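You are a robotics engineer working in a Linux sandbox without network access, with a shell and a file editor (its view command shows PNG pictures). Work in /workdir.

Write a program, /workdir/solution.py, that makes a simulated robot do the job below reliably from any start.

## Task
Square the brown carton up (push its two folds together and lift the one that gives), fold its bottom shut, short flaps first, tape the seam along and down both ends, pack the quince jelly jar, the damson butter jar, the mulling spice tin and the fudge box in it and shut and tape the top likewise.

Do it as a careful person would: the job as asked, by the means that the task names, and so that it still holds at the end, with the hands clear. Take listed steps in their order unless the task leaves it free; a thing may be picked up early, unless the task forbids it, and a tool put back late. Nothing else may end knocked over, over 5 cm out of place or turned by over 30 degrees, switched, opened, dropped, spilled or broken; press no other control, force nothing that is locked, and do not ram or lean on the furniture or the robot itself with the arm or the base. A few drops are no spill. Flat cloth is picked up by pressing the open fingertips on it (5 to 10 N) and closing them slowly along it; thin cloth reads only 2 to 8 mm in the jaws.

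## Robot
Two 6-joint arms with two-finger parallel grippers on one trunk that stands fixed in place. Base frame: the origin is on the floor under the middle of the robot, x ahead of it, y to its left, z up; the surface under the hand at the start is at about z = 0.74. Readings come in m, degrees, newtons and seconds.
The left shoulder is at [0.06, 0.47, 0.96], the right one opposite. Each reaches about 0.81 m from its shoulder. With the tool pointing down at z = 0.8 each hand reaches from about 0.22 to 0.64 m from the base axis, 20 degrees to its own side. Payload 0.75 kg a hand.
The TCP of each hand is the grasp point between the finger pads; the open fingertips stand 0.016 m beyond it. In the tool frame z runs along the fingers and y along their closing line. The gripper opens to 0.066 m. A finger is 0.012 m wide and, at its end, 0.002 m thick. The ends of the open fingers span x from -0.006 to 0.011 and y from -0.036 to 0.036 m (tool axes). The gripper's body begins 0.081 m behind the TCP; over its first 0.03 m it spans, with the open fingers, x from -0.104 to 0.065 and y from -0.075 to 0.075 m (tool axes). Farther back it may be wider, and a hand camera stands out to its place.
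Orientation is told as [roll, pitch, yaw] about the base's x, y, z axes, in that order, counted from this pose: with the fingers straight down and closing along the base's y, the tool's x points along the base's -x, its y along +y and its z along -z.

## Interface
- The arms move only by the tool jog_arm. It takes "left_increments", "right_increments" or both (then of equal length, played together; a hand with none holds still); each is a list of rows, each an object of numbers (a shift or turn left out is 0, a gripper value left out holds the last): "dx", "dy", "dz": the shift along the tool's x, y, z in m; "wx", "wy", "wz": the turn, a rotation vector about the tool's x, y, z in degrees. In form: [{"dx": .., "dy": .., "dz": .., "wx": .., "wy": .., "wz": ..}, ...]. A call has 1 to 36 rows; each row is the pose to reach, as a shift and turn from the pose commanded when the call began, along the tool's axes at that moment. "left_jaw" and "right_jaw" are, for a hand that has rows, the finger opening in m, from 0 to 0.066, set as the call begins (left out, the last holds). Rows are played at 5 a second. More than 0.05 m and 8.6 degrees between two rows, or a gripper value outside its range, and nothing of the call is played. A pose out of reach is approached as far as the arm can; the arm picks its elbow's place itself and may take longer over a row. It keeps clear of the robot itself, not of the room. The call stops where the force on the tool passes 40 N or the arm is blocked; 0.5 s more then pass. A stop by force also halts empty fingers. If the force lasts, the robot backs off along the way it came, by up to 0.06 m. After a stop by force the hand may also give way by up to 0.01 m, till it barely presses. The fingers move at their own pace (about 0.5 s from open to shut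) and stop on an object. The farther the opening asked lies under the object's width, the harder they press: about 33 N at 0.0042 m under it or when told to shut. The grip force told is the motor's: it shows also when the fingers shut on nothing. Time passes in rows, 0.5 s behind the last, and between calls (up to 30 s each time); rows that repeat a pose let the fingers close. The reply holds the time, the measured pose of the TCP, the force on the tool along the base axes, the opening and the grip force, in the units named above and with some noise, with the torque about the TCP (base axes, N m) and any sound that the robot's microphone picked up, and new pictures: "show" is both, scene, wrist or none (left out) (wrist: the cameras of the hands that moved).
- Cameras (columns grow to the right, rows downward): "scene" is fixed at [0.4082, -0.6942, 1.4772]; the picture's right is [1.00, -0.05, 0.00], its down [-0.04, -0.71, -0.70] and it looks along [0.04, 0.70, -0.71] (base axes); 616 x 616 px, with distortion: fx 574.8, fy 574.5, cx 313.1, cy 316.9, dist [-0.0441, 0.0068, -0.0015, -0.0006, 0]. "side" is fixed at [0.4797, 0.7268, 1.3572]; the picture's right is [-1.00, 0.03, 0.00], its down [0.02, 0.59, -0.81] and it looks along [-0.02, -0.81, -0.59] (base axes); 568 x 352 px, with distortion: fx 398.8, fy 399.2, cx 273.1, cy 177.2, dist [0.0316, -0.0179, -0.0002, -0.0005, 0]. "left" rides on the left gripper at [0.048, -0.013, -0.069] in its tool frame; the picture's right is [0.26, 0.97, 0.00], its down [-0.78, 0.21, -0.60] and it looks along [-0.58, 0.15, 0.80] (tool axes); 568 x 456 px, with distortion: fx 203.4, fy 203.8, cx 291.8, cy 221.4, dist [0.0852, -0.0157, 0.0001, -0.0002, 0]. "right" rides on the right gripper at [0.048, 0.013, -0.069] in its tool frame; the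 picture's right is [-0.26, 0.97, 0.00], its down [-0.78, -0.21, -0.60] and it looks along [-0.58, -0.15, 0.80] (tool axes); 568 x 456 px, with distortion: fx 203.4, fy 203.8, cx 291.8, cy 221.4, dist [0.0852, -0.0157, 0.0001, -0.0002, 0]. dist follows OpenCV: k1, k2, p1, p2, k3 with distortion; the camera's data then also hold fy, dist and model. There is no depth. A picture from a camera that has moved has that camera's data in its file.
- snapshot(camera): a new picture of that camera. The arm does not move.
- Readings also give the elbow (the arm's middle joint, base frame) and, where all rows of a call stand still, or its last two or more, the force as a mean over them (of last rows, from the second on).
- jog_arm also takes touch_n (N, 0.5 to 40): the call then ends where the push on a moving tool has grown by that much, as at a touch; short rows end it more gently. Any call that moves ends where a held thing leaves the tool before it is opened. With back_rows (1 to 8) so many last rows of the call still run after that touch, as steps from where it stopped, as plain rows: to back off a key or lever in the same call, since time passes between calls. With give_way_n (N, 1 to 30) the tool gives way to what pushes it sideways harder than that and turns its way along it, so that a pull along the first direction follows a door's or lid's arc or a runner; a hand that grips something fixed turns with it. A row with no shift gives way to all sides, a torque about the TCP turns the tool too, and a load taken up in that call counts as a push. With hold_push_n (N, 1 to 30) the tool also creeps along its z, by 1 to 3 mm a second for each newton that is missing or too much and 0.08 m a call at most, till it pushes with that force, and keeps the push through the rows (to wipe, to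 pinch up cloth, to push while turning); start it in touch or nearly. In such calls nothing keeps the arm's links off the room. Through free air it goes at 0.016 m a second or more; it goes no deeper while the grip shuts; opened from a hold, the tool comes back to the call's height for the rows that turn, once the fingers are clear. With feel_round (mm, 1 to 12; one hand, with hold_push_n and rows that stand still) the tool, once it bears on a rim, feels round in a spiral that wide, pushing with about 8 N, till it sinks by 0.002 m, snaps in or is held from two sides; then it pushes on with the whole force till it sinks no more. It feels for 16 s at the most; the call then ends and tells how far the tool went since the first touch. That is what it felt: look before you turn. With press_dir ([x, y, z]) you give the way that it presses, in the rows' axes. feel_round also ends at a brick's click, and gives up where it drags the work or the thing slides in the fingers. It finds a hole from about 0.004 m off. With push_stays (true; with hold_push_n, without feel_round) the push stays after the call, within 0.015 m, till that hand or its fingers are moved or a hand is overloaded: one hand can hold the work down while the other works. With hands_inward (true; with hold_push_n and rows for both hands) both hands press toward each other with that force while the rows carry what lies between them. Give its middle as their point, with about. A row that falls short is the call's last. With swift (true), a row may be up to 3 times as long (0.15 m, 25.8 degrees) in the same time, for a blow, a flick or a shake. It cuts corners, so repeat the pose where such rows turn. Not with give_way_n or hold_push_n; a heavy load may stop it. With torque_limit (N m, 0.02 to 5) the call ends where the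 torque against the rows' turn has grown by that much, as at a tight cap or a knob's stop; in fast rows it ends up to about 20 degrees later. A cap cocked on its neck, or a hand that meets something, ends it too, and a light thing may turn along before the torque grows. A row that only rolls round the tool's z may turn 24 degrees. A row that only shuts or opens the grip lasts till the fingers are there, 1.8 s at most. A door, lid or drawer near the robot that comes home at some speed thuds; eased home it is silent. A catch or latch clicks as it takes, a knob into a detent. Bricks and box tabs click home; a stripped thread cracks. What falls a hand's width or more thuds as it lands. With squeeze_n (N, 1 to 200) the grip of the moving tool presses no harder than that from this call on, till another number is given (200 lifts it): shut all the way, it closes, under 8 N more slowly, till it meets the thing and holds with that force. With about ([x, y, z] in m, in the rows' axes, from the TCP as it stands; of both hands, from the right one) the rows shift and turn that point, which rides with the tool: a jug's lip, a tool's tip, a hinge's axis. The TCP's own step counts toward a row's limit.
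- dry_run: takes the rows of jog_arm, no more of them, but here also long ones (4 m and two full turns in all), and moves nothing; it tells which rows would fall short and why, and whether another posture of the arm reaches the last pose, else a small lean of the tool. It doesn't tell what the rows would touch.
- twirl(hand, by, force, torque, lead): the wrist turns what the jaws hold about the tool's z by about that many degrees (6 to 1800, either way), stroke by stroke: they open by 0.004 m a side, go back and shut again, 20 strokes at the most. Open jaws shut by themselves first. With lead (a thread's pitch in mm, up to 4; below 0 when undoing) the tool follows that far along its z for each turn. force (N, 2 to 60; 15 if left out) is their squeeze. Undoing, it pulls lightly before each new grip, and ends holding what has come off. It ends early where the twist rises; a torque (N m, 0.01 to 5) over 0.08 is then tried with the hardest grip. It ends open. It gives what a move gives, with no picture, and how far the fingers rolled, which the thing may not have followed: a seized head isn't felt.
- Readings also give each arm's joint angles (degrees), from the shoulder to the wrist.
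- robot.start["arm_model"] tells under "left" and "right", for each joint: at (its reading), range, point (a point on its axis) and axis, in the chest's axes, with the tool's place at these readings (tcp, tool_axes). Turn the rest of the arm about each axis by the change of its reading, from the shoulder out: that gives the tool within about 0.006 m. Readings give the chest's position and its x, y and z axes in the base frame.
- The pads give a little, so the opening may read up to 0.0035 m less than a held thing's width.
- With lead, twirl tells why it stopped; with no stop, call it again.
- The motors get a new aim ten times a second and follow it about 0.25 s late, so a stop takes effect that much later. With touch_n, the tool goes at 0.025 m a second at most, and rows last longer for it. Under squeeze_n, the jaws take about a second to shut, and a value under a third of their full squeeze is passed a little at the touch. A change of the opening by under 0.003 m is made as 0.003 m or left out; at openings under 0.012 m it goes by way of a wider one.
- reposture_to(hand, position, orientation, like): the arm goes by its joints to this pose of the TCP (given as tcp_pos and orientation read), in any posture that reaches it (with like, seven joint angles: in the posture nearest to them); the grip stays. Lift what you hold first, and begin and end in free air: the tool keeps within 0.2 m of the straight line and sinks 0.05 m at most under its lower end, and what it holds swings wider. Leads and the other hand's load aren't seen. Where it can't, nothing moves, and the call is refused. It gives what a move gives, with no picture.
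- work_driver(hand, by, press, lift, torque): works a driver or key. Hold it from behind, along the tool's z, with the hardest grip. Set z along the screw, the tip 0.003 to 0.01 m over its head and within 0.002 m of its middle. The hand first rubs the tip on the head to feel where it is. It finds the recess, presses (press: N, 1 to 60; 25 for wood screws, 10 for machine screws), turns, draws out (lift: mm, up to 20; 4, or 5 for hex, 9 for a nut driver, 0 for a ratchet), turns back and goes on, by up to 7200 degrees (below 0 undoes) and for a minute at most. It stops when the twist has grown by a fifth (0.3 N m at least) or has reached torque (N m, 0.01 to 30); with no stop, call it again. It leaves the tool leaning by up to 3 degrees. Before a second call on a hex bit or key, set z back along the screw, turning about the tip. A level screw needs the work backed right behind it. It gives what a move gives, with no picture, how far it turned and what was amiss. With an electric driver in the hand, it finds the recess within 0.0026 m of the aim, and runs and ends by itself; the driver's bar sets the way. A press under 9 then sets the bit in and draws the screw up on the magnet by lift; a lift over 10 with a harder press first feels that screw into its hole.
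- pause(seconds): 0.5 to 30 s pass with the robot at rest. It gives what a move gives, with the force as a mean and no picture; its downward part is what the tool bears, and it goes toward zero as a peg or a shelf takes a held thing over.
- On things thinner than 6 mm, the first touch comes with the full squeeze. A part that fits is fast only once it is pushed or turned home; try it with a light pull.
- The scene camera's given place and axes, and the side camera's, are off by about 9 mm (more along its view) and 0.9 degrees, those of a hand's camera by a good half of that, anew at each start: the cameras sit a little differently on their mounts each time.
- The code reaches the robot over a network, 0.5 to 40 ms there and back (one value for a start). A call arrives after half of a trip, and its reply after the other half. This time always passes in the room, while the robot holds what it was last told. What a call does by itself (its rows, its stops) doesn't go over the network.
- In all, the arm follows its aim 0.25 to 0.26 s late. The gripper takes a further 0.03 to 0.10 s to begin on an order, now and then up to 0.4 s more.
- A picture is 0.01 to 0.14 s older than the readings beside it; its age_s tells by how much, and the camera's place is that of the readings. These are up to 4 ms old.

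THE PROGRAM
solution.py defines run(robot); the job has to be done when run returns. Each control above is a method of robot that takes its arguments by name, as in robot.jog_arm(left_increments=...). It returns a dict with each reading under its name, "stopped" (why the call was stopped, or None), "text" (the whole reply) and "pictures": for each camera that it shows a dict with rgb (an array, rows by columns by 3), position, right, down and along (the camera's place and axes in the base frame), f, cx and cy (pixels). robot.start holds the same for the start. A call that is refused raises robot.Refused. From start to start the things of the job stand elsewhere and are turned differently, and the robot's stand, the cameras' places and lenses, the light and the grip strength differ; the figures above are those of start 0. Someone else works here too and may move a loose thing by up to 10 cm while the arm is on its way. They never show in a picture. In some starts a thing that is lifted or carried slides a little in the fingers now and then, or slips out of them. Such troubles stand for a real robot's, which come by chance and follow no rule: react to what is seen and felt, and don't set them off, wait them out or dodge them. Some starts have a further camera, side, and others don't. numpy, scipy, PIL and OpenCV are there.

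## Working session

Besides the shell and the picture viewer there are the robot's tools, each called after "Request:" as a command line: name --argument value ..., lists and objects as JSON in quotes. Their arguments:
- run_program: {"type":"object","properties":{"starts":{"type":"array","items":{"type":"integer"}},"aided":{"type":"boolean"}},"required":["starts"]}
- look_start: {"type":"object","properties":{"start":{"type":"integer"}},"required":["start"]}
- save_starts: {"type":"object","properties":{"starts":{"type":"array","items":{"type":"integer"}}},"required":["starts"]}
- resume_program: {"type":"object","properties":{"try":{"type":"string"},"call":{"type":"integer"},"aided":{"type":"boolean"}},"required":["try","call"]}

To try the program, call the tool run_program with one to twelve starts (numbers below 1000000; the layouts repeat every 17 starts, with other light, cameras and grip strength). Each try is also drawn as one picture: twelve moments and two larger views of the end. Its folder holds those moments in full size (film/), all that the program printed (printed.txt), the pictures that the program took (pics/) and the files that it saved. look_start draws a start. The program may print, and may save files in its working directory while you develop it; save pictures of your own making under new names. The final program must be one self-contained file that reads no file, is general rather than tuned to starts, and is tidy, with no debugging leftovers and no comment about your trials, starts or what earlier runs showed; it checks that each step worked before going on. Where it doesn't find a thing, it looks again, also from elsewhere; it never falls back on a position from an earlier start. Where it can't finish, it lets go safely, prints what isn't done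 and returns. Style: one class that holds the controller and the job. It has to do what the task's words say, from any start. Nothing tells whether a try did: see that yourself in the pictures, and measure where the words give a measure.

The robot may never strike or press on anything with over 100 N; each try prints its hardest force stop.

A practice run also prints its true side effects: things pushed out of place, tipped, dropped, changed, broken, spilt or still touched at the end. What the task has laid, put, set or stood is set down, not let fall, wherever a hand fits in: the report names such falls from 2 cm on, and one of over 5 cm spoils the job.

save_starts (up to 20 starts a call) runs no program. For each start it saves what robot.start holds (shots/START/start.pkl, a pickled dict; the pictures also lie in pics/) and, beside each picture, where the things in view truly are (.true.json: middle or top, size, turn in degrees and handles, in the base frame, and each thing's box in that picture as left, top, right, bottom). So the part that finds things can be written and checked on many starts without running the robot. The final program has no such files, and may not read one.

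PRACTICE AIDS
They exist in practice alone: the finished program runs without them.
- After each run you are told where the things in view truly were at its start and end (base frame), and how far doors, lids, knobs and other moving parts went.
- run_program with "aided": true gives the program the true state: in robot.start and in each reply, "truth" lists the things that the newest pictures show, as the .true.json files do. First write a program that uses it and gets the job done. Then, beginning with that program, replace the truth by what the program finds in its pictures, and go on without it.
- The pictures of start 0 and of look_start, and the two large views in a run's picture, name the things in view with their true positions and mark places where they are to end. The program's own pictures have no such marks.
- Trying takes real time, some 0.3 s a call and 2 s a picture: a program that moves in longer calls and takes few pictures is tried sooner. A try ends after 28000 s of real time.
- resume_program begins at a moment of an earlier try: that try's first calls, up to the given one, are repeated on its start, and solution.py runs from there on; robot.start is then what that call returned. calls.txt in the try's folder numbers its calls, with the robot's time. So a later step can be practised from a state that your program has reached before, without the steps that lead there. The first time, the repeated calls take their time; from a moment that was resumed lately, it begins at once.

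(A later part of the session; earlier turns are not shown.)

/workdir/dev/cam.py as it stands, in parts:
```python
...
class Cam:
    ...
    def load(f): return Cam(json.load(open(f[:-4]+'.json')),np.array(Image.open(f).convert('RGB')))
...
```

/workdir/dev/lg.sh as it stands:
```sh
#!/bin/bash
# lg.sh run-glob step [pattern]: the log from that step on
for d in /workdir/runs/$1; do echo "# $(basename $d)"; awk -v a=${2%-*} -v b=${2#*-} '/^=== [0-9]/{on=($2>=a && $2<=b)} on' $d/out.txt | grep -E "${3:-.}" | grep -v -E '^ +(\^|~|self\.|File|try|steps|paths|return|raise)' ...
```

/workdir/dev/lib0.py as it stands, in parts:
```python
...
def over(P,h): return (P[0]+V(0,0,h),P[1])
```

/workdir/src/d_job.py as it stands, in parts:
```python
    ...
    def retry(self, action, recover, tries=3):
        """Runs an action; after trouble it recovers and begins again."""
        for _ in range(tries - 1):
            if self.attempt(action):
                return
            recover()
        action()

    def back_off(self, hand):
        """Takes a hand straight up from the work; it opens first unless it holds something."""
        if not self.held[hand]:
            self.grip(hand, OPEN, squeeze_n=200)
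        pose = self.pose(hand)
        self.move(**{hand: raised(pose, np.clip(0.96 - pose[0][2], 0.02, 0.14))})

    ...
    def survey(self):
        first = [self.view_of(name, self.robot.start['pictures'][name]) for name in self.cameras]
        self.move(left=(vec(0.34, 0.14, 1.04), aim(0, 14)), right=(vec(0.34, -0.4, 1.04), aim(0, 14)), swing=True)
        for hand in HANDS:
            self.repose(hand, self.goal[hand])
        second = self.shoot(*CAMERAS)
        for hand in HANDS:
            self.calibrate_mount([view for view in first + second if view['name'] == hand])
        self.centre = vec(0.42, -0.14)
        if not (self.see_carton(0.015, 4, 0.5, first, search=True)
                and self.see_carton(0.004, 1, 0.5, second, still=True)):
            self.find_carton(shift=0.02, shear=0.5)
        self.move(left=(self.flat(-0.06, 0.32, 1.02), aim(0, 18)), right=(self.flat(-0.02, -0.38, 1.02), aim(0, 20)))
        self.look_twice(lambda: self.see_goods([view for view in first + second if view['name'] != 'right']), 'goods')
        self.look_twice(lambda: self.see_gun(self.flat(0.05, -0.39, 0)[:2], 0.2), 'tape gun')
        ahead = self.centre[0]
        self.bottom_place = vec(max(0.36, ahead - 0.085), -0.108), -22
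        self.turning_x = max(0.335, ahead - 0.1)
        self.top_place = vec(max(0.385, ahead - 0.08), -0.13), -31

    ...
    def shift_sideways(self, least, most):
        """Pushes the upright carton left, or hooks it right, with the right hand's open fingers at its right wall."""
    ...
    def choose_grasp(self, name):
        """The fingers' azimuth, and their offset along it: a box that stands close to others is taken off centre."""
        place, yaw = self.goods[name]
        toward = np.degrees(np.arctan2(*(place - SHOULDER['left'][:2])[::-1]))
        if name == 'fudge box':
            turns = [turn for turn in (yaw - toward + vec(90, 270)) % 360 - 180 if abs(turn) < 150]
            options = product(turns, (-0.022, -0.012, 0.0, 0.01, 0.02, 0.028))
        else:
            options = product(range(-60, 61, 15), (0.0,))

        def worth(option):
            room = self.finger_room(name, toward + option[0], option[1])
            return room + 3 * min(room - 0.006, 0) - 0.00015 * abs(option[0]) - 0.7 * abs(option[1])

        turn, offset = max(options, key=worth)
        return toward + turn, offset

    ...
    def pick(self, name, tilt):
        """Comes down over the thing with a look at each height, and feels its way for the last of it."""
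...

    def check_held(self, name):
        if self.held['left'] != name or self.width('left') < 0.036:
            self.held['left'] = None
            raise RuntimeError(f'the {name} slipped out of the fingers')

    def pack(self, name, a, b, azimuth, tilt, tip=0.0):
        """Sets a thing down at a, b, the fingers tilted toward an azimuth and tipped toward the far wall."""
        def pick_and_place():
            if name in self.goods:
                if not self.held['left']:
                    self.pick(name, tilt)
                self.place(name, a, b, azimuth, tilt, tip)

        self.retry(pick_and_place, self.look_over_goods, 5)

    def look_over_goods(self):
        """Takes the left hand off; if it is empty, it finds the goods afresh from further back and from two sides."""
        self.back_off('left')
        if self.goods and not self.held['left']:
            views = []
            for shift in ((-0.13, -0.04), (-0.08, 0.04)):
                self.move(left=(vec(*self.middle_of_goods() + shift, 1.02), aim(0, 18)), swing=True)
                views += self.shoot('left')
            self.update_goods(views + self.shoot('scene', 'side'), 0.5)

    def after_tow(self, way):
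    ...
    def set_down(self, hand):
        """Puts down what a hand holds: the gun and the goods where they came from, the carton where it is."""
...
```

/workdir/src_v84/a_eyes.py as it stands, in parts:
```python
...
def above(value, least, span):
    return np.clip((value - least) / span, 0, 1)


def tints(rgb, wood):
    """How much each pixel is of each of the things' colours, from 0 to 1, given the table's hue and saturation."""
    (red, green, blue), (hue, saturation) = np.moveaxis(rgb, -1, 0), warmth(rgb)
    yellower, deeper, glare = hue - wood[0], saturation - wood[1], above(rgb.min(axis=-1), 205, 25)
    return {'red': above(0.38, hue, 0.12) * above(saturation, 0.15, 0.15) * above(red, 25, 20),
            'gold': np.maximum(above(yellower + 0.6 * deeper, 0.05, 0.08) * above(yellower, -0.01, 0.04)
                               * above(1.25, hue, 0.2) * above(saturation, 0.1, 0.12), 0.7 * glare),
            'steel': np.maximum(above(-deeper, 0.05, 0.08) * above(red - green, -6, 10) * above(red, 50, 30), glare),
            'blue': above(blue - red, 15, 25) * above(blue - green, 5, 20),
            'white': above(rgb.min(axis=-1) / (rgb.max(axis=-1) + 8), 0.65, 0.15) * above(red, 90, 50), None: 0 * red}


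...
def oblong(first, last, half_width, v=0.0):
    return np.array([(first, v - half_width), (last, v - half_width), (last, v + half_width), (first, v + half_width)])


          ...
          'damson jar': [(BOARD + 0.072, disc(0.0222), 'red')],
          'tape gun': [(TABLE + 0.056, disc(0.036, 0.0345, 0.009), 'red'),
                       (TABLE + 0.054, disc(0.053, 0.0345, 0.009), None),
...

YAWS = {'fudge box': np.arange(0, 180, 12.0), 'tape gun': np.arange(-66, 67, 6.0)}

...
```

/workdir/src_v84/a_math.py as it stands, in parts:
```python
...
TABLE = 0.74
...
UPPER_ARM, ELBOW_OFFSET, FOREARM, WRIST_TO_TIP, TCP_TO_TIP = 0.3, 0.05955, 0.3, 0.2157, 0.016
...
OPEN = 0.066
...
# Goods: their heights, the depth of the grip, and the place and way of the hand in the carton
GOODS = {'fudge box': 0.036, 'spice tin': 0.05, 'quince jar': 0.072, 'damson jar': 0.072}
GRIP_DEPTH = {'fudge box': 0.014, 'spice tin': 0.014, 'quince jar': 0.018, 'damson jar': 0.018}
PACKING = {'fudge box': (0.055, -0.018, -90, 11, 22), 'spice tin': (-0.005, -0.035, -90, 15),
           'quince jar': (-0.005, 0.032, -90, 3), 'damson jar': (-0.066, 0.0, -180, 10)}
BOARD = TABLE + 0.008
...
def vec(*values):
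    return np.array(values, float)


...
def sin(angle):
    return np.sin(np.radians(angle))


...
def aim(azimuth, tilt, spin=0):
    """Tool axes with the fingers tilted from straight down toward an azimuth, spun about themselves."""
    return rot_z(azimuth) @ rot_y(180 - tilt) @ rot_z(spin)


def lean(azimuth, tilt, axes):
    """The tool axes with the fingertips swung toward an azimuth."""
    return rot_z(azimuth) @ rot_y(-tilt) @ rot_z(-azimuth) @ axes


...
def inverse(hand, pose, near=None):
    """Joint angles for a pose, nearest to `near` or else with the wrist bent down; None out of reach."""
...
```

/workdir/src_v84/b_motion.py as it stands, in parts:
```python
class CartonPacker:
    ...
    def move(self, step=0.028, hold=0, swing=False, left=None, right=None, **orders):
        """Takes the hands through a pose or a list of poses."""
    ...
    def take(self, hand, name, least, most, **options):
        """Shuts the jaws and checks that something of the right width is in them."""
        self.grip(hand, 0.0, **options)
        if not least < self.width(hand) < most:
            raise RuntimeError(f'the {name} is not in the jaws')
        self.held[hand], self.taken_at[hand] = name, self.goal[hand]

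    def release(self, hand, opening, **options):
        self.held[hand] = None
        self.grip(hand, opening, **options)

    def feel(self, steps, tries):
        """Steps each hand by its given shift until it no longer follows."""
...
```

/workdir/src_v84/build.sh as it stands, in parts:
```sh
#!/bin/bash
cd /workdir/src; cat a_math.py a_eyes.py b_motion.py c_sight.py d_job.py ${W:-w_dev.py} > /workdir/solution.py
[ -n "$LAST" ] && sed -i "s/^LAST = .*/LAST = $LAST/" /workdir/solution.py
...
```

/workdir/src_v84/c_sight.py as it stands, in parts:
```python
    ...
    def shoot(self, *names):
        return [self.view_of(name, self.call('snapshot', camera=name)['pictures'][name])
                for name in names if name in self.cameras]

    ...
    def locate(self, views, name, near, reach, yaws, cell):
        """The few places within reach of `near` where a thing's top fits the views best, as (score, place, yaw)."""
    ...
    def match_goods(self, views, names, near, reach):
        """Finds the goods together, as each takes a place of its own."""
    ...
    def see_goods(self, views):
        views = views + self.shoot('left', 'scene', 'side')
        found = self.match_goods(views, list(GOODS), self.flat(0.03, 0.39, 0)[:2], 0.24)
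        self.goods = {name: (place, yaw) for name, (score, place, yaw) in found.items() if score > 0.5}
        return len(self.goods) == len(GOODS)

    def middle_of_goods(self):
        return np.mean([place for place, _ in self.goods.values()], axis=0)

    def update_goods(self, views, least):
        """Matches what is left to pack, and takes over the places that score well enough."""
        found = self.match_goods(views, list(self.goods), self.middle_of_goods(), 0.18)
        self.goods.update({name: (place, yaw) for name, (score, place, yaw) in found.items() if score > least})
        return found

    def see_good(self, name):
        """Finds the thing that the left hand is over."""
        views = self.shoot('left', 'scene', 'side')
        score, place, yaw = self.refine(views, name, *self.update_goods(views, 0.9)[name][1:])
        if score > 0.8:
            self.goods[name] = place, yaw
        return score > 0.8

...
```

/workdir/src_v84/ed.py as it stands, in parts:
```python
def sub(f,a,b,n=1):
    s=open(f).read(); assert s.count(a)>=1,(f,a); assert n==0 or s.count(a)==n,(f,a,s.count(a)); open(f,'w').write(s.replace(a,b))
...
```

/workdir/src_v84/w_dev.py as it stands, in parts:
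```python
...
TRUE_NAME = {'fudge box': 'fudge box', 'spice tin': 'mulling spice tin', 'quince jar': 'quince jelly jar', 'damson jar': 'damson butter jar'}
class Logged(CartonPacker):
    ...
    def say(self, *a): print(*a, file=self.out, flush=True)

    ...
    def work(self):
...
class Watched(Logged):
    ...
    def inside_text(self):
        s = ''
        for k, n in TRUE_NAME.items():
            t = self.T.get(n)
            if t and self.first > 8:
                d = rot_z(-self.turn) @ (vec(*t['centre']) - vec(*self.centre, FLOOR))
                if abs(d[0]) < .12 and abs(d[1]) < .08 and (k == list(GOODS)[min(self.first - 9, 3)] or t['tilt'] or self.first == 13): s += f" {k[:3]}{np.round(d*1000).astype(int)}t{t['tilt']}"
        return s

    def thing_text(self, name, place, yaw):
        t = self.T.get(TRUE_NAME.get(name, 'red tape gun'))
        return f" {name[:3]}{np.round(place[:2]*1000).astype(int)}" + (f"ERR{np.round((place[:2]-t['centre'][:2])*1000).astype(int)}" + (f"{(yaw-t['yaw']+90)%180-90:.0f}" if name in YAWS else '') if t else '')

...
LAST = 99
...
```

```bash
cd /workdir; python3 - <<'E'
import json
for c in ('scene','left'):
  T=json.load(open(f'shots/0/pics/000_{c}.true.json'))['things']
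  for t in T:
    if 'carton' not in t['name'] and c=='scene': print(t)
for k in range(17):
    T={}
    for c in ('scene','side','left','right'):
        try:
            for t in json.load(open(f'shots/{k}/pics/000_{c}.true.json'))['things']: T[t['name']]=t
        except FileNotFoundError: pass
    print(k,[(n[:6],[round(x*1000) for x in t['centre'][:2]])+((t['yaw'],) if 'board' in n else ()) for n,t in T.items() if 'carton ' not in n and 'centre' in t and 'gun' not in n])
E
```

```text
{'name': 'quince jelly jar', 'centre': [0.616, 0.315, 0.784], 'size': [0.054, 0.054, 0.072], 'yaw': -86.0, 'tilt': 0, 'foot_top_z': [0.748, 0.82], 'box': [369, 185, 397, 223]}
{'name': 'damson butter jar', 'centre': [0.614, 0.225, 0.784], 'size': [0.054, 0.054, 0.072], 'yaw': -86.0, 'tilt': 0, 'foot_top_z': [0.748, 0.82], 'box': [373, 209, 402, 253]}
{'name': 'mulling spice tin', 'centre': [0.516, 0.318, 0.773], 'size': [0.052, 0.052, 0.05], 'yaw': -100.0, 'tilt': 0, 'foot_top_z': [0.748, 0.798], 'box': [322, 193, 349, 224]}
{'name': 'fudge box', 'centre': [0.514, 0.228, 0.766], 'size': [0.052, 0.078, 0.036], 'yaw': -89.0, 'tilt': 0, 'foot_top_z': [0.748, 0.784], 'box': [317, 223, 359, 254]}
0 [('brown ', [470, -140]), ('quince', [616, 315]), ('damson', [614, 225]), ('mullin', [516, 318]), ('fudge ', [514, 228])]
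1 [('brown ', [420, -140]), ('quince', [458, 311]), ('damson', [459, 221]), ('mullin', [358, 310]), ('fudge ', [359, 220]), ('preser', [409, 265], -90.0)]
2 [('brown ', [470, -190]), ('quince', [487, 152]), ('damson', [410, 199]), ('mullin', [540, 237]), ('fudge ', [463, 284]), ('preser', [475, 218], 148.0)]
3 [('brown ', [370, -190]), ('quince', [373, 185]), ('damson', [395, 272]), ('mullin', [470, 161]), ('fudge ', [492, 248]), ('preser', [432, 216], 76.0)]
4 [('brown ', [370, -40]), ('quince', [446, 358]), ('damson', [453, 268]), ('mullin', [347, 350]), ('fudge ', [354, 260]), ('preser', [400, 309], -85.0)]
5 [('brown ', [420, -140]), ('quince', [538, 287]), ('damson', [519, 199]), ('mullin', [440, 308]), ('fudge ', [421, 220]), ('preser', [480, 254], -102.0)]
6 [('brown ', [370, -140]), ('quince', [354, 187]), ('damson', [264, 185]), ('mullin', [352, 287]), ('fudge ', [262, 285])]
7 [('brown ', [470, -90]), ('quince', [573, 348]), ('damson', [547, 262]), ('mullin', [477, 376]), ('fudge ', [452, 290]), ('preser', [512, 319], -107.0)]
8 [('brown ', [420, -140]), ('quince', [514, 244]), ('damson', [512, 154]), ('mullin', [414, 246]), ('fudge ', [412, 156])]
9 [('brown ', [370, -190]), ('quince', [327, 146]), ('damson', [322, 236]), ('mullin', [427, 152]), ('fudge ', [422, 242]), ('preser', [375, 194], 93.0)]
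10 [('brown ', [370, -240]), ('quince', [421, 183]), ('damson', [375, 106]), ('mullin', [335, 234]), ('fudge ', [289, 157]), ('preser', [355, 170], -121.0)]
11 [('brown ', [420, -40]), ('quince', [421, 304]), ('damson', [333, 320]), ('mullin', [439, 402]), ('fudge ', [351, 418]), ('preser', [386, 361], 170.0)]
12 [('brown ', [370, -190]), ('quince', [354, 142]), ('damson', [336, 230]), ('mullin', [452, 161]), ('fudge ', [434, 250]), ('preser', [394, 196], 101.0)]
13 [('brown ', [370, -240]), ('quince', [508, 187]), ('damson', [500, 97]), ('mullin', [409, 196]), ('fudge ', [401, 106]), ('preser', [454, 146], -95.0)]
14 [('brown ', [470, -140]), ('quince', [399, 205]), ('damson', [402, 295]), ('mullin', [499, 203]), ('fudge ', [502, 293]), ('preser', [450, 249], 88.0)]
15 [('brown ', [370, -90]), ('quince', [442, 271]), ('damson', [450, 360]), ('mullin', [542, 262]), ('fudge ', [550, 351]), ('preser', [496, 311], 85.0)]
16 [('brown ', [370, -190]), ('quince', [450, 175]), ('damson', [450, 85]), ('mullin', [350, 175]), ('fudge ', [350, 85]), ('preser', [400, 130], -90.0)]
```

```bash
cd /workdir; python3 - <<'E'
from PIL import Image
import json,numpy as np
tiles=[]
for k,c in ((1,'side'),(5,'side'),(6,'scene'),(8,'left'),(9,'left'),(10,'left'),(12,'scene'),(13,'left')):
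    try:
        T={t['name']:t for t in json.load(open(f'shots/{k}/pics/000_{c}.true.json'))['things']}
    except FileNotFoundError: continue
    B=np.array([T[n]['box'] for n in T if any(s in n for s in('jar','tin','fudge'))])
    if not len(B): continue
    cx,cy=(B[:,0].min()+B[:,2].max())/2,(B[:,1].min()+B[:,3].max())/2
    im=Image.open(f'shots/{k}/pics/000_{c}.png').convert('RGB').crop((cx-90,cy-75,cx+90,cy+75)).resize((360,300),Image.LANCZOS); tiles.append(np.array(im))
for f in ('084_start522/pics/465_left.png','085_start522/pics/476_left.png'):
    tiles.append(np.array(Image.open('runs/'+f).convert('RGB').resize((360,300))))
while len(tiles)%4: tiles.append(tiles[0]*0)
Image.fromarray(np.vstack([np.hstack(tiles[i:i+4]) for i in range(0,len(tiles),4)])).save('/tmp/m.png')
E
python3 - <<'E'
import json,glob
for f in sorted(glob.glob('/workdir/shots/1/pics/*.true.json')):
    for t in json.load(open(f))['things']:
        if 'board' in t['name'] or 'preser' in t['name']: print(t)
E
```

```text
{'name': 'preserves board', 'centre': [0.409, 0.265, 0.744], 'size': [0.17, 0.19, 0.008], 'yaw': -90.0, 'tilt': 0, 'foot_top_z': [0.74, 0.748], 'box': [262, 112, 367, 214]}
{'name': 'preserves board', 'centre': [0.409, 0.265, 0.744], 'size': [0.17, 0.19, 0.008], 'yaw': -90.0, 'tilt': 0, 'foot_top_z': [0.74, 0.748], 'box': [473, 33, 596, 166]}
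{'name': 'preserves board', 'centre': [0.409, 0.265, 0.744], 'size': [0.17, 0.19, 0.008], 'yaw': -90.0, 'tilt': 0, 'foot_top_z': [0.74, 0.748], 'box': [176, 250, 278, 299]}
{'name': 'preserves board', 'centre': [0.409, 0.265, 0.744], 'size': [0.17, 0.19, 0.008], 'yaw': -90.0, 'tilt': 0, 'foot_top_z': [0.74, 0.748], 'box': [387, 191, 474, 276]}
```

View /tmp/m.png

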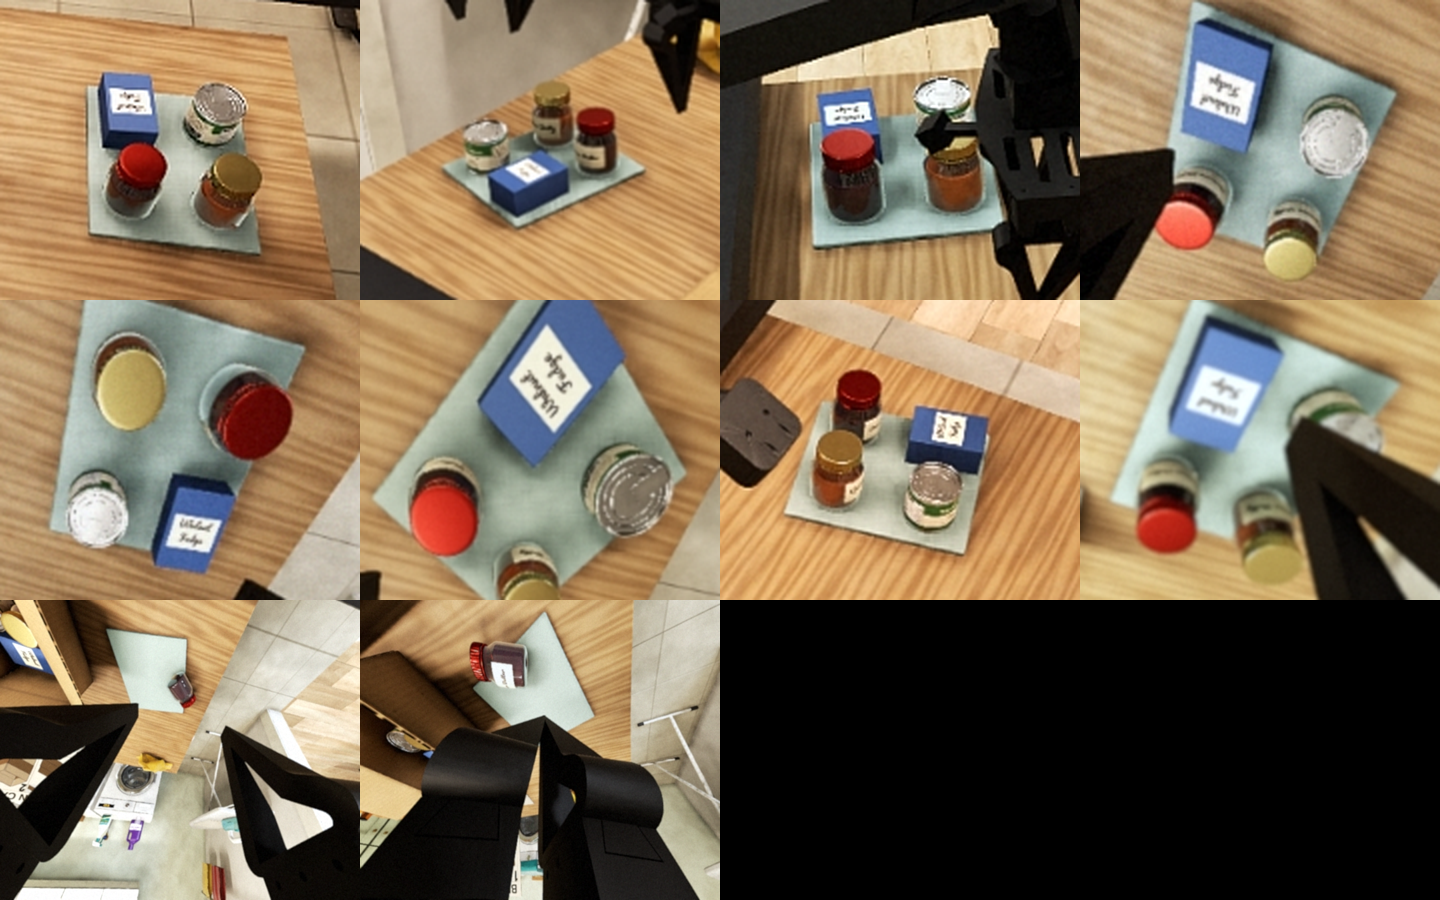

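```bash
cd /workdir/runs; for r in 083_start46[0-9] 083_start47*; do echo $r $(grep -h "^=== 1[12] " $r/out.txt | awk '{print $2,$7}') $(ls $r/pics | grep -c side); done; W=230 ../dev/lg.sh 083_start460 11 | cut -c1-230; ls ../dev
```

```text
083_start460 11 call=313 12 call=346 94
083_start461 11 call=333 12 call=380 102
083_start462 11 call=334 12 call=367 98
083_start463 11 call=340 12 call=373 100
083_start464 11 call=331 12 call=364 96
083_start465 11 call=326 12 call=359 98
083_start466 11 call=318 12 call=351 96
083_start467 11 call=358 12 call=391 108
083_start468 11 call=342 12 call=389 106
083_start469 11 call=355 12 call=388 102
083_start470 11 call=311 12 call=344 94
083_start471 11 call=353 12 call=400 106
# 083_start460
=== 11 pack the quince jar call=313 W=697
 grasp quince jar -22 0.0 room 19
[314] hover:1761(344,-56,792) A0 t89 sk0 F0 L-53 N0 R-58 |l e=[-1 -1 1] F=[-14 5 -2] w=66
 refine#48 qui[453 318]ERR[-5 7] 1.83
 grasp quince jar -21 0.0 room 20
[318] hover:1761(344,-56,792) A0 t89 sk0 F0 L-53 N0 R-58 |l e=[0 -1 1] F=[8 -5 2] w=66
[319] pick:1769(344,-56,792) A0 t89 sk0 F0 L-53 N0 R-58 |l e=[2 2 4] F=[3 -2 6] w=66
 refine#49 qui[453 317]ERR[-5 6] 1.79
[321] pick:1769(344,-56,792) A0 t89 sk0 F0 L-53 N0 R-58 |l e=[2 3 2] F=[3 -2 5] w=66
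 refine#50 qui[453 317]ERR[-5 6] 1.72
[323] pick:1771(344,-56,792) A0 t89 sk0 F0 L-53 N0 R-58 |l e=[2 2 2] F=[2 0 6] w=66
[324] pick:1772(344,-56,792) A0 t89 sk0 F0 L-53 N0 R-58 |l e=[2 2 2] F=[4 -1 5] w=66
[325] pick:1772(344,-56,792) A0 t89 sk0 F0 L-53 N0 R-58 |l e=[2 2 2] F=[3 -1 6] w=66
[326] pick:1772(344,-56,792) A0 t89 sk0 F0 L-53 N0 R-58 |l e=[3 2 2] F=[3 -1 6] w=66
[327] pick:1772(344,-56,792) A0 t89 sk0 F0 L-53 N0 R-58 |l e=[2 1 1] F=[0 -1 4] w=66
[328] pick:1772(344,-56,792) A0 t89 sk0 F0 L-53 N0 R-58 |l e=[2 2 1] F=[4 0 6] w=66
[329] pick:1772(344,-56,792) A0 t89 sk0 F0 L-53 N0 R-58 |l e=[2 2 1] F=[3 0 6] w=66
[330] pick:1774(344,-56,792) A0 t89 sk0 F0 L-53 N0 R-58 |l e=[2 1 0] F=[-1 0 7] w=44 qui[459 312 784]t2
[331] pick:1775(344,-56,792) A0 t89 sk0 F0 L-53 N0 R-58 |l e=[-1 2 -6] F=[0 0 -11] w=44 qui[456 314 905]t2
[332] place:1787(344,-56,792) A0 t89 sk0 F0 L-53 N0 R-58 |l e=[0 3 -1] F=[-10 13 -9] w=44 qui[346 84 968]t11
 see#51 ag[30 71 19 49] 0.4s [343 -54] A0 sk-1 fl[0 -52 0 -61] ERR[0 2 0 -1][0 1 0 -3] fud[62 -15 18]t1
[337] place:1790(344,-56,792) A0 t89 sk0 F0 L-53 N0 R-58 |l e=[-1 1 -1] F=[-2 4 0] w=44 qui[338 -24 834]t5
[338] place:1791(344,-56,792) A0 t89 sk0 F0 L-53 N0 R-58 |l e=[0 2 -1] F=[-12 21 0] w=44 qui[340 -22 788]t2
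[339] place:1795(344,-54,795) A0 t91 sk0 F0 L-53 N0 R-57 |l e=[0 1 -1] F=[-10 18 1] w=63 spi[341 -88 770]t2
[340] place:1796(344,-54,795) A0 t91 sk0 F0 L-53 N0 R-57 |l e=[-1 0 -6] F=[7 -10 -2] w=63 spi[341 -88 770]t2
 packed#52 quince jar True
[342] place:1799(344,-54,795) A0 t91 sk0 F0 L-53 N0 R-57 |l e=[1 -1 -1] F=[13 -16 4] w=63 spi[341 -88 770]t2
 see#53 ag[29 69 58 53] 0.4s [343 -50] A0 sk-1 fl[0 -53 0 -59] ERR[0 4 0 -1][0 0 0 -2] fud[62 -18 19]t1 spi[-2 -38 22]t2 qui[-6 29 32]t1
__pycache__
all.pkl
an1.py
an2.py
an3.py
an4.py
an5.py
an6.py
an7.py
an8.py
apex.py
batch.py
cam.py
cmp.py
col.py
crop.py
data.py
dfl.py
e1.py
e10.py
e11.py
e12.py
e13.py
e14.py
e15.py
e16.py
e17.py
e18.py
e19.py
e2.py
e20.py
e21.py
e22.py
e23.py
e24.py
e25.py
e26.py
e3.py
e4.py
e5.py
e6.py
e7.py
e8.py
e9.py
ends.py
ex2.py
expo.py
ey.py
fake.py
final_v63.py
final_v81.py
final_v84.py
first.py
first2.py
fl.py
fw.py
fw2.py
geo.py
gunfit.py
gunfit2.py
gv.py
hands.pkl
hold.py
inside.py
jump.py
lg.sh
lib0.py
lk.py
mk.sh
mont.py
mv.py
nl.py
nw.py
nw2.py
nw3.py
nw4.py
ov.py
pk.py
reg.py
reg2.py
rep.pkl
replay.py
replay_all.py
s2.sh
s3.sh
seat.py
seat2.py
seatv.py
sf.py
sh.sh
sp2.py
sq.py
st.py
st2.py
states.pkl
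stress.py
tb.py
things.py
tv.py
wall.py
xt.py
xy.py
zc.py
zg.py
```

```bash
cd /workdir/src; cat ed.py; cat > /tmp/e.py <<'E'
from ed import *
sub('a_math.py', """GOODS = {'fudge box': 0.036, 'spice tin': 0.05, 'quince jar': 0.072, 'damson jar': 0.072}
GRIP_DEPTH = {'fudge box': 0.014, 'spice tin': 0.014, 'quince jar': 0.018, 'damson jar': 0.018}
""", """FALLEN = {'quince jar': 'fallen quince jar', 'damson jar': 'fallen damson jar'}
GOODS = {'fudge box': 0.036, 'spice tin': 0.05, **dict.fromkeys(FALLEN, 0.072), **dict.fromkeys(FALLEN.values(), 0.054)}
GRIP_DEPTH = {'fudge box': 0.014, 'spice tin': 0.014, **dict.fromkeys(FALLEN, 0.018),
              **dict.fromkeys(FALLEN.values(), 0.043)}
""")
sub('a_eyes.py', """          'tape gun': [(TABLE + 0.056""", """          **{FALLEN[name]: [(BOARD + 0.027, oblong(-0.0222, 0.0222, 0.007, 0.029), lid),
                            (BOARD + 0.027, oblong(-0.027, 0.027, 0.025, -0.011), 'jam')]
             for name, lid in (('quince jar', 'gold'), ('damson jar', 'red'))},
          'tape gun': [(TABLE + 0.056""")
sub('a_eyes.py', """'tape gun': np.arange(-66, 67, 6.0)}""", """'tape gun': np.arange(-66, 67, 6.0),
        **dict.fromkeys(FALLEN.values(), np.arange(0, 360, 12.0))}""")
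sub('a_eyes.py', """            'blue': above""", """            'jam': above(-yellower, 0.05, 0.08) * above(saturation, 0.05, 0.1),
            'blue': above""")
sub('c_sight.py', "self.match_goods(views, list(GOODS), self.flat", "self.match_goods(views, list(PACKING), self.flat")
sub('c_sight.py', "return len(self.goods) == len(GOODS)", "return len(self.goods) == len(PACKING)")
sub('c_sight.py', """    def see_good(self, name):""", """    def see_jar(self, views, name):
        \"\"\"Tells whether a jar that is left to pack stands or has fallen over.\"\"\"
        near = self.middle_of_goods()
        found = {shape: self.locate(views, shape, near, 0.18, YAWS.get(shape, [0.0]), 0.002)[0]
                 for shape in (name, FALLEN[name])}
        shape = max(found, key=lambda shape: found[shape][0])
        if shape not in self.goods:
            del self.goods[min(found.keys() - {shape})]
            self.goods[shape] = found[shape][1:]

    def see_good(self, name):""")
sub('d_job.py', """        ahead = self.centre[0]
""", """        self.board, ahead = self.middle_of_goods(), self.centre[0]
""")
sub('d_job.py', """        if name == 'fudge box':
            turns = [turn for turn in (yaw - toward + vec(90, 270)) % 360 - 180 if abs(turn) < 150]
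            options = product(turns, (-0.022, -0.012, 0.0, 0.01, 0.02, 0.028))
        else:
            options = product(range(-60, 61, 15), (0.0,))
""", """        turns = [turn for turn in (yaw - toward + vec(90, 270)) % 360 - 180 if abs(turn) < 150]
        options = product(turns if name in YAWS else range(-60, 61, 15),
                          (-0.022, -0.012, 0.0, 0.01, 0.02, 0.028) if name == 'fudge box' else (0.0,))
""")
sub('d_job.py', """    def check_held(self, name):""", """    def stand_jar_up(self, name):
        \"\"\"Lays a fallen jar in the middle of the board, takes it again aslant and rolls the wrist till it stands.\"\"\"
        def pose(axes, height):
            return vec(*self.board, BOARD + height) + TCP_TO_TIP * axes[:, 2], axes

        def put(axes, height):
            self.move(left=pose(axes, height + 0.1), swing=True)
            self.move(left=pose(axes, height + 0.014), step=0.015)
            self.check_held(fallen)
            self.feel({'left': vec(0, 0, -0.004)}, 8)
            self.release('left', OPEN)

        fallen = FALLEN[name]
        self.shift_sideways(-1, min(self.board[1], self.goods[fallen][0][1]) - 0.26)
        self.pick(fallen, 0)
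        lid_ahead = sin(self.grasp[0] - self.goods[fallen][1]) > 0
        before, after = (aim(-90, 50), aim(-90, 40, 180))[::-1 if lid_ahead else 1]
        put(aim(90 if lid_ahead else -90, 0), 0.027)
        self.goods[fallen] = self.board, 0.0
        self.move(left=pose(before, 0.028))
        self.take('left', fallen, 0.036, 0.06, hold=4)
        self.move(left=pose(before, 0.12))
        put(after, 0.036)
        self.goods[name] = self.goods.pop(fallen)
        self.move(left=[(pose(after, 0.045)[0] - 0.06 * after[:, 2], after), pose(after, 0.2)])

    def check_held(self, name):""")
sub('d_job.py', """        def pick_and_place():
            if name in self.goods:
""", """        def pick_and_place():
            if FALLEN.get(name) in self.goods:
                for other in FALLEN.keys() & self.goods.keys():
                    self.pack(other, *PACKING[other])
                self.stand_jar_up(name)
            if name in self.goods:
""")
sub('d_job.py', """        self.back_off('left')
        if self.goods and not self.held['left']:""", """        if self.held['left'] in FALLEN.values():
            self.set_down('left')
        self.back_off('left')
        if self.goods and not self.held['left']:""")
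sub('d_job.py', """            self.update_goods(views + self.shoot('scene', 'side'), 0.5)
""", """            views += self.shoot('scene', 'side')
            for name, fallen in FALLEN.items():
                if name in self.goods or fallen in self.goods:
                    self.see_jar(views, name)
            self.update_goods(views, 0.5)
""")
sub('w_dev.py', "t = self.T.get(TRUE_NAME.get(name, 'red tape gun'))", "t = self.T.get(TRUE_NAME.get(name.replace('fallen ', ''), 'red tape gun'))")
sub('w_dev.py', "k == list(GOODS)[min", "k == list(PACKING)[min")
E
PYTHONPATH=. python3 /tmp/e.py
cat > x_tip.py <<'E'


class Exp(Watched):
    """Tips the jar over on purpose, several times, before it is packed."""

    def truth_of(self, name):
        self.shoot('left', 'scene', 'side'); return self.T.get(TRUE_NAME[name])

    def tip(self, name, rng):
        self.pick(name, 5)
        way = rng.uniform(0, 360); place = self.board + rng.uniform(-.03, .03, 2)
        axes = lean(way, rng.uniform(26, 34), aim(-40, 0))
        if inverse('left', (vec(*place, .86), axes)) is None: axes = lean(way + 180, 30, aim(-40, 0))
        self.move(left=(vec(*place, .92), axes), swing=True)
        self.move(left=(vec(*place, rng.uniform(.83, .87)), axes))
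        self.release('left', OPEN, hold=4)

    def see_jar(self, views, name):
        near = self.middle_of_goods()
        found = {shape: self.locate(views, shape, near, 0.18, YAWS.get(shape, [0.0]), 0.002)[0] for shape in (name, FALLEN[name])}
        t = self.T.get(TRUE_NAME[name], {})
        self.say(f'   jar#{len(self.looks)-1}', *[f'{self.thing_text(n, p, y)} y{y:.0f} {s:.2f}' for n, (s, p, y) in found.items()], 'TRUE', t.get('centre'), t.get('tilt'), t.get('yaw'))
        super().see_jar(views, name)
        if t and (t['tilt'] > 45) != (FALLEN[name] in self.goods):
            self.say('   BAD jar')
            if FIX:
                self.goods.pop(name, 0); self.goods.pop(FALLEN[name], 0)
                self.goods[FALLEN[name] if t['tilt'] > 45 else name] = np.array(t['centre'][:2]), found[FALLEN[name]][2]

    def pack(self, name, *a):
        if not hasattr(self, 'board'): self.board = np.array(self.T0board())
        if name in FALLEN and name in self.goods and name not in self.__dict__.setdefault('tipped', []):
            self.tipped.append(name); rng = np.random.default_rng(int(self.reading['time'] * 10) + SEED)
            for k in range(TIPS[name]):
                self.say(f'--- tip {name} {k} call={self.n}')
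                if FALLEN[name] in self.goods:
                    if len(self.goods) > 1: break
                    self.retry(lambda: FALLEN[name] in self.goods and self.stand_jar_up(name), self.look_over_goods)
                self.retry(lambda: self.tip(name, rng), self.look_over_goods)
                self.look_over_goods()
        super().pack(name, *a)

    def T0board(self):
        self.shoot('left', 'scene', 'side'); return self.T['preserves board']['centre'][:2]


TIPS = {'quince jar': 0, 'damson jar': 5}
SEED = 0
FIX = True


def run(robot):
    Exp(robot).work()
E
cat > bx.sh <<'E'
#!/bin/bash
cd /workdir/src; cat a_math.py a_eyes.py b_motion.py c_sight.py d_job.py w_dev.py x_tip.py > /workdir/solution.py
sed -i "s/^LAST = .*/LAST = ${LAST:-12}/; s/^SEED = .*/SEED = ${SEED:-0}/" /workdir/solution.py
[ -n "$TIPS" ] && sed -i "s/^TIPS = .*/TIPS = {'quince jar': ${TIPS%,*}, 'damson jar': ${TIPS#*,}}/" /workdir/solution.py
[ -n "$FIX" ] && sed -i "s/^FIX = .*/FIX = $FIX/" /workdir/solution.py
python3 -m py_compile /workdir/solution.py
E
bash bx.sh; tail -5 ../solution.py
```

```text
def sub(f,a,b,n=1):
    s=open(f).read(); assert s.count(a)>=1,(f,a); assert n==0 or s.count(a)==n,(f,a,s.count(a)); open(f,'w').write(s.replace(a,b))
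def between(f,a,b,new):
    s=open(f).read(); i=s.index(a); j=s.index(b,i); open(f,'w').write(s[:i]+new+s[j:])
FIX = True


def run(robot):
    Exp(robot).work()
```

Request:
resume_program --try "083_start460" --call 346 --aided true

```text
start 460: the program ran to its end; ended at 408 s after 8 calls; force stops 0; side effects: none; picture: runs/086_start460/film.png
truly, at the start (base frame, m): brown carton middle [0.42, -0.14, 0.742], turned -90.0 degrees; quince jelly jar middle [0.458, 0.311, 0.784], turned -84.0 degrees; brown carton inside top [0.375, -0.14, 0.818], turned -90.0 degrees; damson butter jar middle [0.459, 0.221, 0.784], turned -84.0 degrees; mulling spice tin middle [0.358, 0.31, 0.773], turned -98.0 degrees; fudge box middle [0.359, 0.22, 0.766], turned -87.0 degrees; preserves board middle [0.409, 0.265, 0.744], turned -90.0 degrees; brown carton left bottom flap middle [0.335, -0.105, 0.748], turned to 0.0 degrees (shut 90.0, open 0.0); brown carton front bottom flap middle [0.331, -0.14, 0.742], turned to 0.0 degrees (shut 90.0, open 0.0); brown carton left wall middle [0.42, -0.105, 0.748], turned to 2.0 degrees (shut 90.0, open 0.0); brown carton back bottom flap middle [0.331, -0.29, 0.751], turned to 0.0 degrees (shut 90.0, open 0.0); brown carton left top flap middle [0.505, -0.105, 0.748], turned to 0.0 degrees (shut 90.0, open 0.0); brown carton back wall middle [0.42, -0.29, 0.751], turned to 178.0 degrees (shut 90.0, open 0.0); brown carton front top flap middle [0.509, -0.14, 0.742], turned to 0.0 degrees (shut 90.0, open 0.0); brown carton right bottom flap middle [0.335, -0.325, 0.744], turned to -0.0 degrees (shut 90.0, open 0.0); brown carton right wall middle [0.42, -0.325, 0.744], turned to 2.0 degrees (shut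 90.0, open 0.0)
truly, at the end (base frame, m): brown carton middle [0.343, -0.131, 0.795], turned 180.0 degrees; quince jelly jar middle [0.337, -0.021, 0.78], turned -154.0 degrees; damson butter jar middle [0.459, 0.221, 0.784], turned -84.0 degrees; mulling spice tin middle [0.341, -0.088, 0.77], turned -160.0 degrees; fudge box middle [0.405, -0.068, 0.767], turned 178.0 degrees; brown carton front top flap middle [0.343, -0.162, 0.867], turned to -57.4 degrees (shut 90.0, open 0.0); brown carton back top flap middle [0.344, 0.054, 0.866], turned to -52.6 degrees (shut 90.0, open 0.0); brown carton left top flap middle [0.456, -0.053, 0.879], turned to 0.0 degrees (shut 90.0, open 0.0); brown carton right top flap middle [0.232, -0.052, 0.879], turned to -0.0 degrees (shut 90.0, open 0.0); brown carton back wall middle [0.344, 0.023, 0.792], turned to 90.3 degrees (shut 90.0, open 0.0); brown carton left wall middle [0.456, -0.055, 0.794], turned to 89.7 degrees (shut 90.0, open 0.0); brown carton right wall middle [0.232, -0.053, 0.794], turned to 89.7 degrees (shut 90.0, open 0.0); brown carton front bottom flap middle [0.344, -0.093, 0.743], turned to 89.0 degrees (shut 90.0, open 0.0); brown carton back bottom flap middle [0.344, -0.016, 0.742], turned to 90.2 degrees (shut 90.0, open 0.0); brown carton left bottom flap middle [0.417, -0.055, 0.747], turned to 89.9 degrees (shut 90.0, open 0.0); brown carton right bottom flap middle [0.27, -0.054, 0.747], turned to 89.9 degrees (shut 90.0, open 0.0)
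truly, parts that move: brown carton left bottom flap turns from 90 (shut) to 0 (open) degrees: 0 at the start, 0 to 102.8 on the way, 89.9 at the end; brown carton front bottom flap turns from 90 (shut) to 0 (open) degrees: 0 at the start, -6.3 to 90.3 on the way, 89 at the end; brown carton left wall turns from 90 (shut) to 0 (open) degrees: 2 at the start, 2 to 135 on the way, 89.7 at the end; brown carton back bottom flap turns from 90 (shut) to 0 (open) degrees: 0 at the start, -0.6 to 90.3 on the way, 90.2 at the end; brown carton left top flap turns from 90 (shut) to 0 (open) degrees: 0 at the start, 0 to 0 on the way, 0 at the end; brown carton back wall turns from 90 (shut) to 0 (open) degrees: 178 at the start, 45 to 178 on the way, 90.3 at the end; brown carton front top flap turns from 90 (shut) to 0 (open) degrees: 0 at the start, -115.3 to 5.5 on the way, -57.4 at the end; brown carton right bottom flap turns from 90 (shut) to 0 (open) degrees: -0 at the start, -0 to 108.8 on the way, 89.9 at the end
```

```bash
cd /workdir/runs; cat 086_start460/out.txt | cut -c1-250
```

```text
resumed (np.float64(0.0005999999999999894), '/workdir/runs/083_start460/states.pkl') 12
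=== 12 pack the damson jar call=346 t=404.2 W=0
=== FAILED Traceback (most recent call last):
  File "solution.py", line 2082, in work
    steps[i][1]()
    ~~~~~~~~~~~^^
  File "solution.py", line 2215, in pack
    if not hasattr(self, 'board'): self.board = np.array(self.T0board())
                                                         ~~~~~~~~~~~~^^
  File "solution.py", line 2228, in T0board
    self.shoot('left', 'scene', 'side'); return self.T['preserves board']['centre'][:2]
                                                ~~~~~~^^^^^^^^^^^^^^^^^^^
KeyError: 'preserves board'

[351] back_off:1034 t=405.6 S(344,-54,795) A0 t91 sk0 F0 L-53 N-0 R-57 |r e=[0 1 5] F=[ 1  0 -1] w=66 spi[341 -88 770]t2
[352] back_off:1036 t=406.3 S(344,-54,795) A0 t91 sk0 F0 L-53 N-0 R-57 |r e=[ 0  0 -3] F=[ 0  0 -9] w=66 spi[341 -88 770]t2
[353] back_off:1034 t=407.4 S(344,-54,795) A0 t91 sk0 F0 L-53 N-0 R-57 |l e=[ 1  0 -1] F=[ 10 -13   2] w=63 spi[341 -88 770]t2
[354] back_off:1036 t=408.1 S(344,-54,795) A0 t91 sk0 F0 L-53 N-0 R-57 |l e=[ 0  1 -1] F=[-3  3 -7] w=63 spi[341 -88 770]t2
```

```bash
cd /workdir/src; python3 - <<'E'
from ed import *
sub('x_tip.py', "self.shoot('left', 'scene', 'side'); return self.T['preserves board']['centre'][:2]", "return self.goods['damson jar'][0] + vec(-.05, .044)")
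E
bash bx.sh
```

```text
(no output)
```

Request:
resume_program --try "083_start460" --call 346 --aided true

```text
start 460: the program ran to its end; ended at 558 s after 178 calls; force stops 0; side effects: none; picture: runs/087_start460/film.png
truly, at the start (base frame, m): brown carton middle [0.42, -0.14, 0.742], turned -90.0 degrees; quince jelly jar middle [0.458, 0.311, 0.784], turned -84.0 degrees; brown carton inside top [0.375, -0.14, 0.818], turned -90.0 degrees; damson butter jar middle [0.459, 0.221, 0.784], turned -84.0 degrees; mulling spice tin middle [0.358, 0.31, 0.773], turned -98.0 degrees; fudge box middle [0.359, 0.22, 0.766], turned -87.0 degrees; preserves board middle [0.409, 0.265, 0.744], turned -90.0 degrees; brown carton left bottom flap middle [0.335, -0.105, 0.748], turned to 0.0 degrees (shut 90.0, open 0.0); brown carton front bottom flap middle [0.331, -0.14, 0.742], turned to 0.0 degrees (shut 90.0, open 0.0); brown carton left wall middle [0.42, -0.105, 0.748], turned to 2.0 degrees (shut 90.0, open 0.0); brown carton back bottom flap middle [0.331, -0.29, 0.751], turned to 0.0 degrees (shut 90.0, open 0.0); brown carton left top flap middle [0.505, -0.105, 0.748], turned to 0.0 degrees (shut 90.0, open 0.0); brown carton back wall middle [0.42, -0.29, 0.751], turned to 178.0 degrees (shut 90.0, open 0.0); brown carton front top flap middle [0.509, -0.14, 0.742], turned to 0.0 degrees (shut 90.0, open 0.0); brown carton right bottom flap middle [0.335, -0.325, 0.744], turned to -0.0 degrees (shut 90.0, open 0.0); brown carton right wall middle [0.42, -0.325, 0.744], turned to 2.0 degrees (shut 90.0, open 0.0)
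truly, at the end (base frame, m): brown carton middle [0.343, -0.131, 0.795], turned 180.0 degrees; quince jelly jar middle [0.337, -0.021, 0.78], turned -154.0 degrees; damson butter jar middle [0.279, -0.047, 0.784], turned 102.0 degrees; mulling spice tin middle [0.341, -0.088, 0.77], turned -160.0 degrees; fudge box middle [0.405, -0.068, 0.767], turned 178.0 degrees; brown carton back top flap middle [0.344, 0.054, 0.866], turned to -52.6 degrees (shut 90.0, open 0.0); brown carton front top flap middle [0.343, -0.162, 0.867], turned to -57.3 degrees (shut 90.0, open 0.0); brown carton left top flap middle [0.456, -0.053, 0.879], turned to 0.0 degrees (shut 90.0, open 0.0); brown carton back wall middle [0.344, 0.023, 0.792], turned to 90.3 degrees (shut 90.0, open 0.0); brown carton right top flap middle [0.232, -0.052, 0.879], turned to -0.0 degrees (shut 90.0, open 0.0); brown carton left wall middle [0.456, -0.055, 0.794], turned to 89.7 degrees (shut 90.0, open 0.0); brown carton back bottom flap middle [0.344, -0.016, 0.742], turned to 90.2 degrees (shut 90.0, open 0.0); brown carton right wall middle [0.232, -0.053, 0.794], turned to 89.7 degrees (shut 90.0, open 0.0); brown carton front bottom flap middle [0.344, -0.093, 0.743], turned to 89.0 degrees (shut 90.0, open 0.0); brown carton left bottom flap middle [0.417, -0.055, 0.747], turned to 89.9 degrees (shut 90.0, open 0.0); brown carton right bottom flap middle [0.27, -0.054, 0.747], turned to 89.9 degrees (shut 90.0, open 0.0)
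truly, parts that move: brown carton left bottom flap turns from 90 (shut) to 0 (open) degrees: 0 at the start, 0 to 89.9 on the way, 89.9 at the end; brown carton front bottom flap turns from 90 (shut) to 0 (open) degrees: 0 at the start, 0 to 89 on the way, 89 at the end; brown carton left wall turns from 90 (shut) to 0 (open) degrees: 2 at the start, 2 to 89.7 on the way, 89.7 at the end; brown carton back bottom flap turns from 90 (shut) to 0 (open) degrees: 0 at the start, 0 to 90.2 on the way, 90.2 at the end; brown carton left top flap turns from 90 (shut) to 0 (open) degrees: 0 at the start, 0 to 0 on the way, 0 at the end; brown carton back wall turns from 90 (shut) to 0 (open) degrees: 178 at the start, 90.3 to 178 on the way, 90.3 at the end; brown carton front top flap turns from 90 (shut) to 0 (open) degrees: 0 at the start, -57.4 to 0 on the way, -57.3 at the end; brown carton right bottom flap turns from 90 (shut) to 0 (open) degrees: -0 at the start, -0 to 89.9 on the way, 89.9 at the end
```

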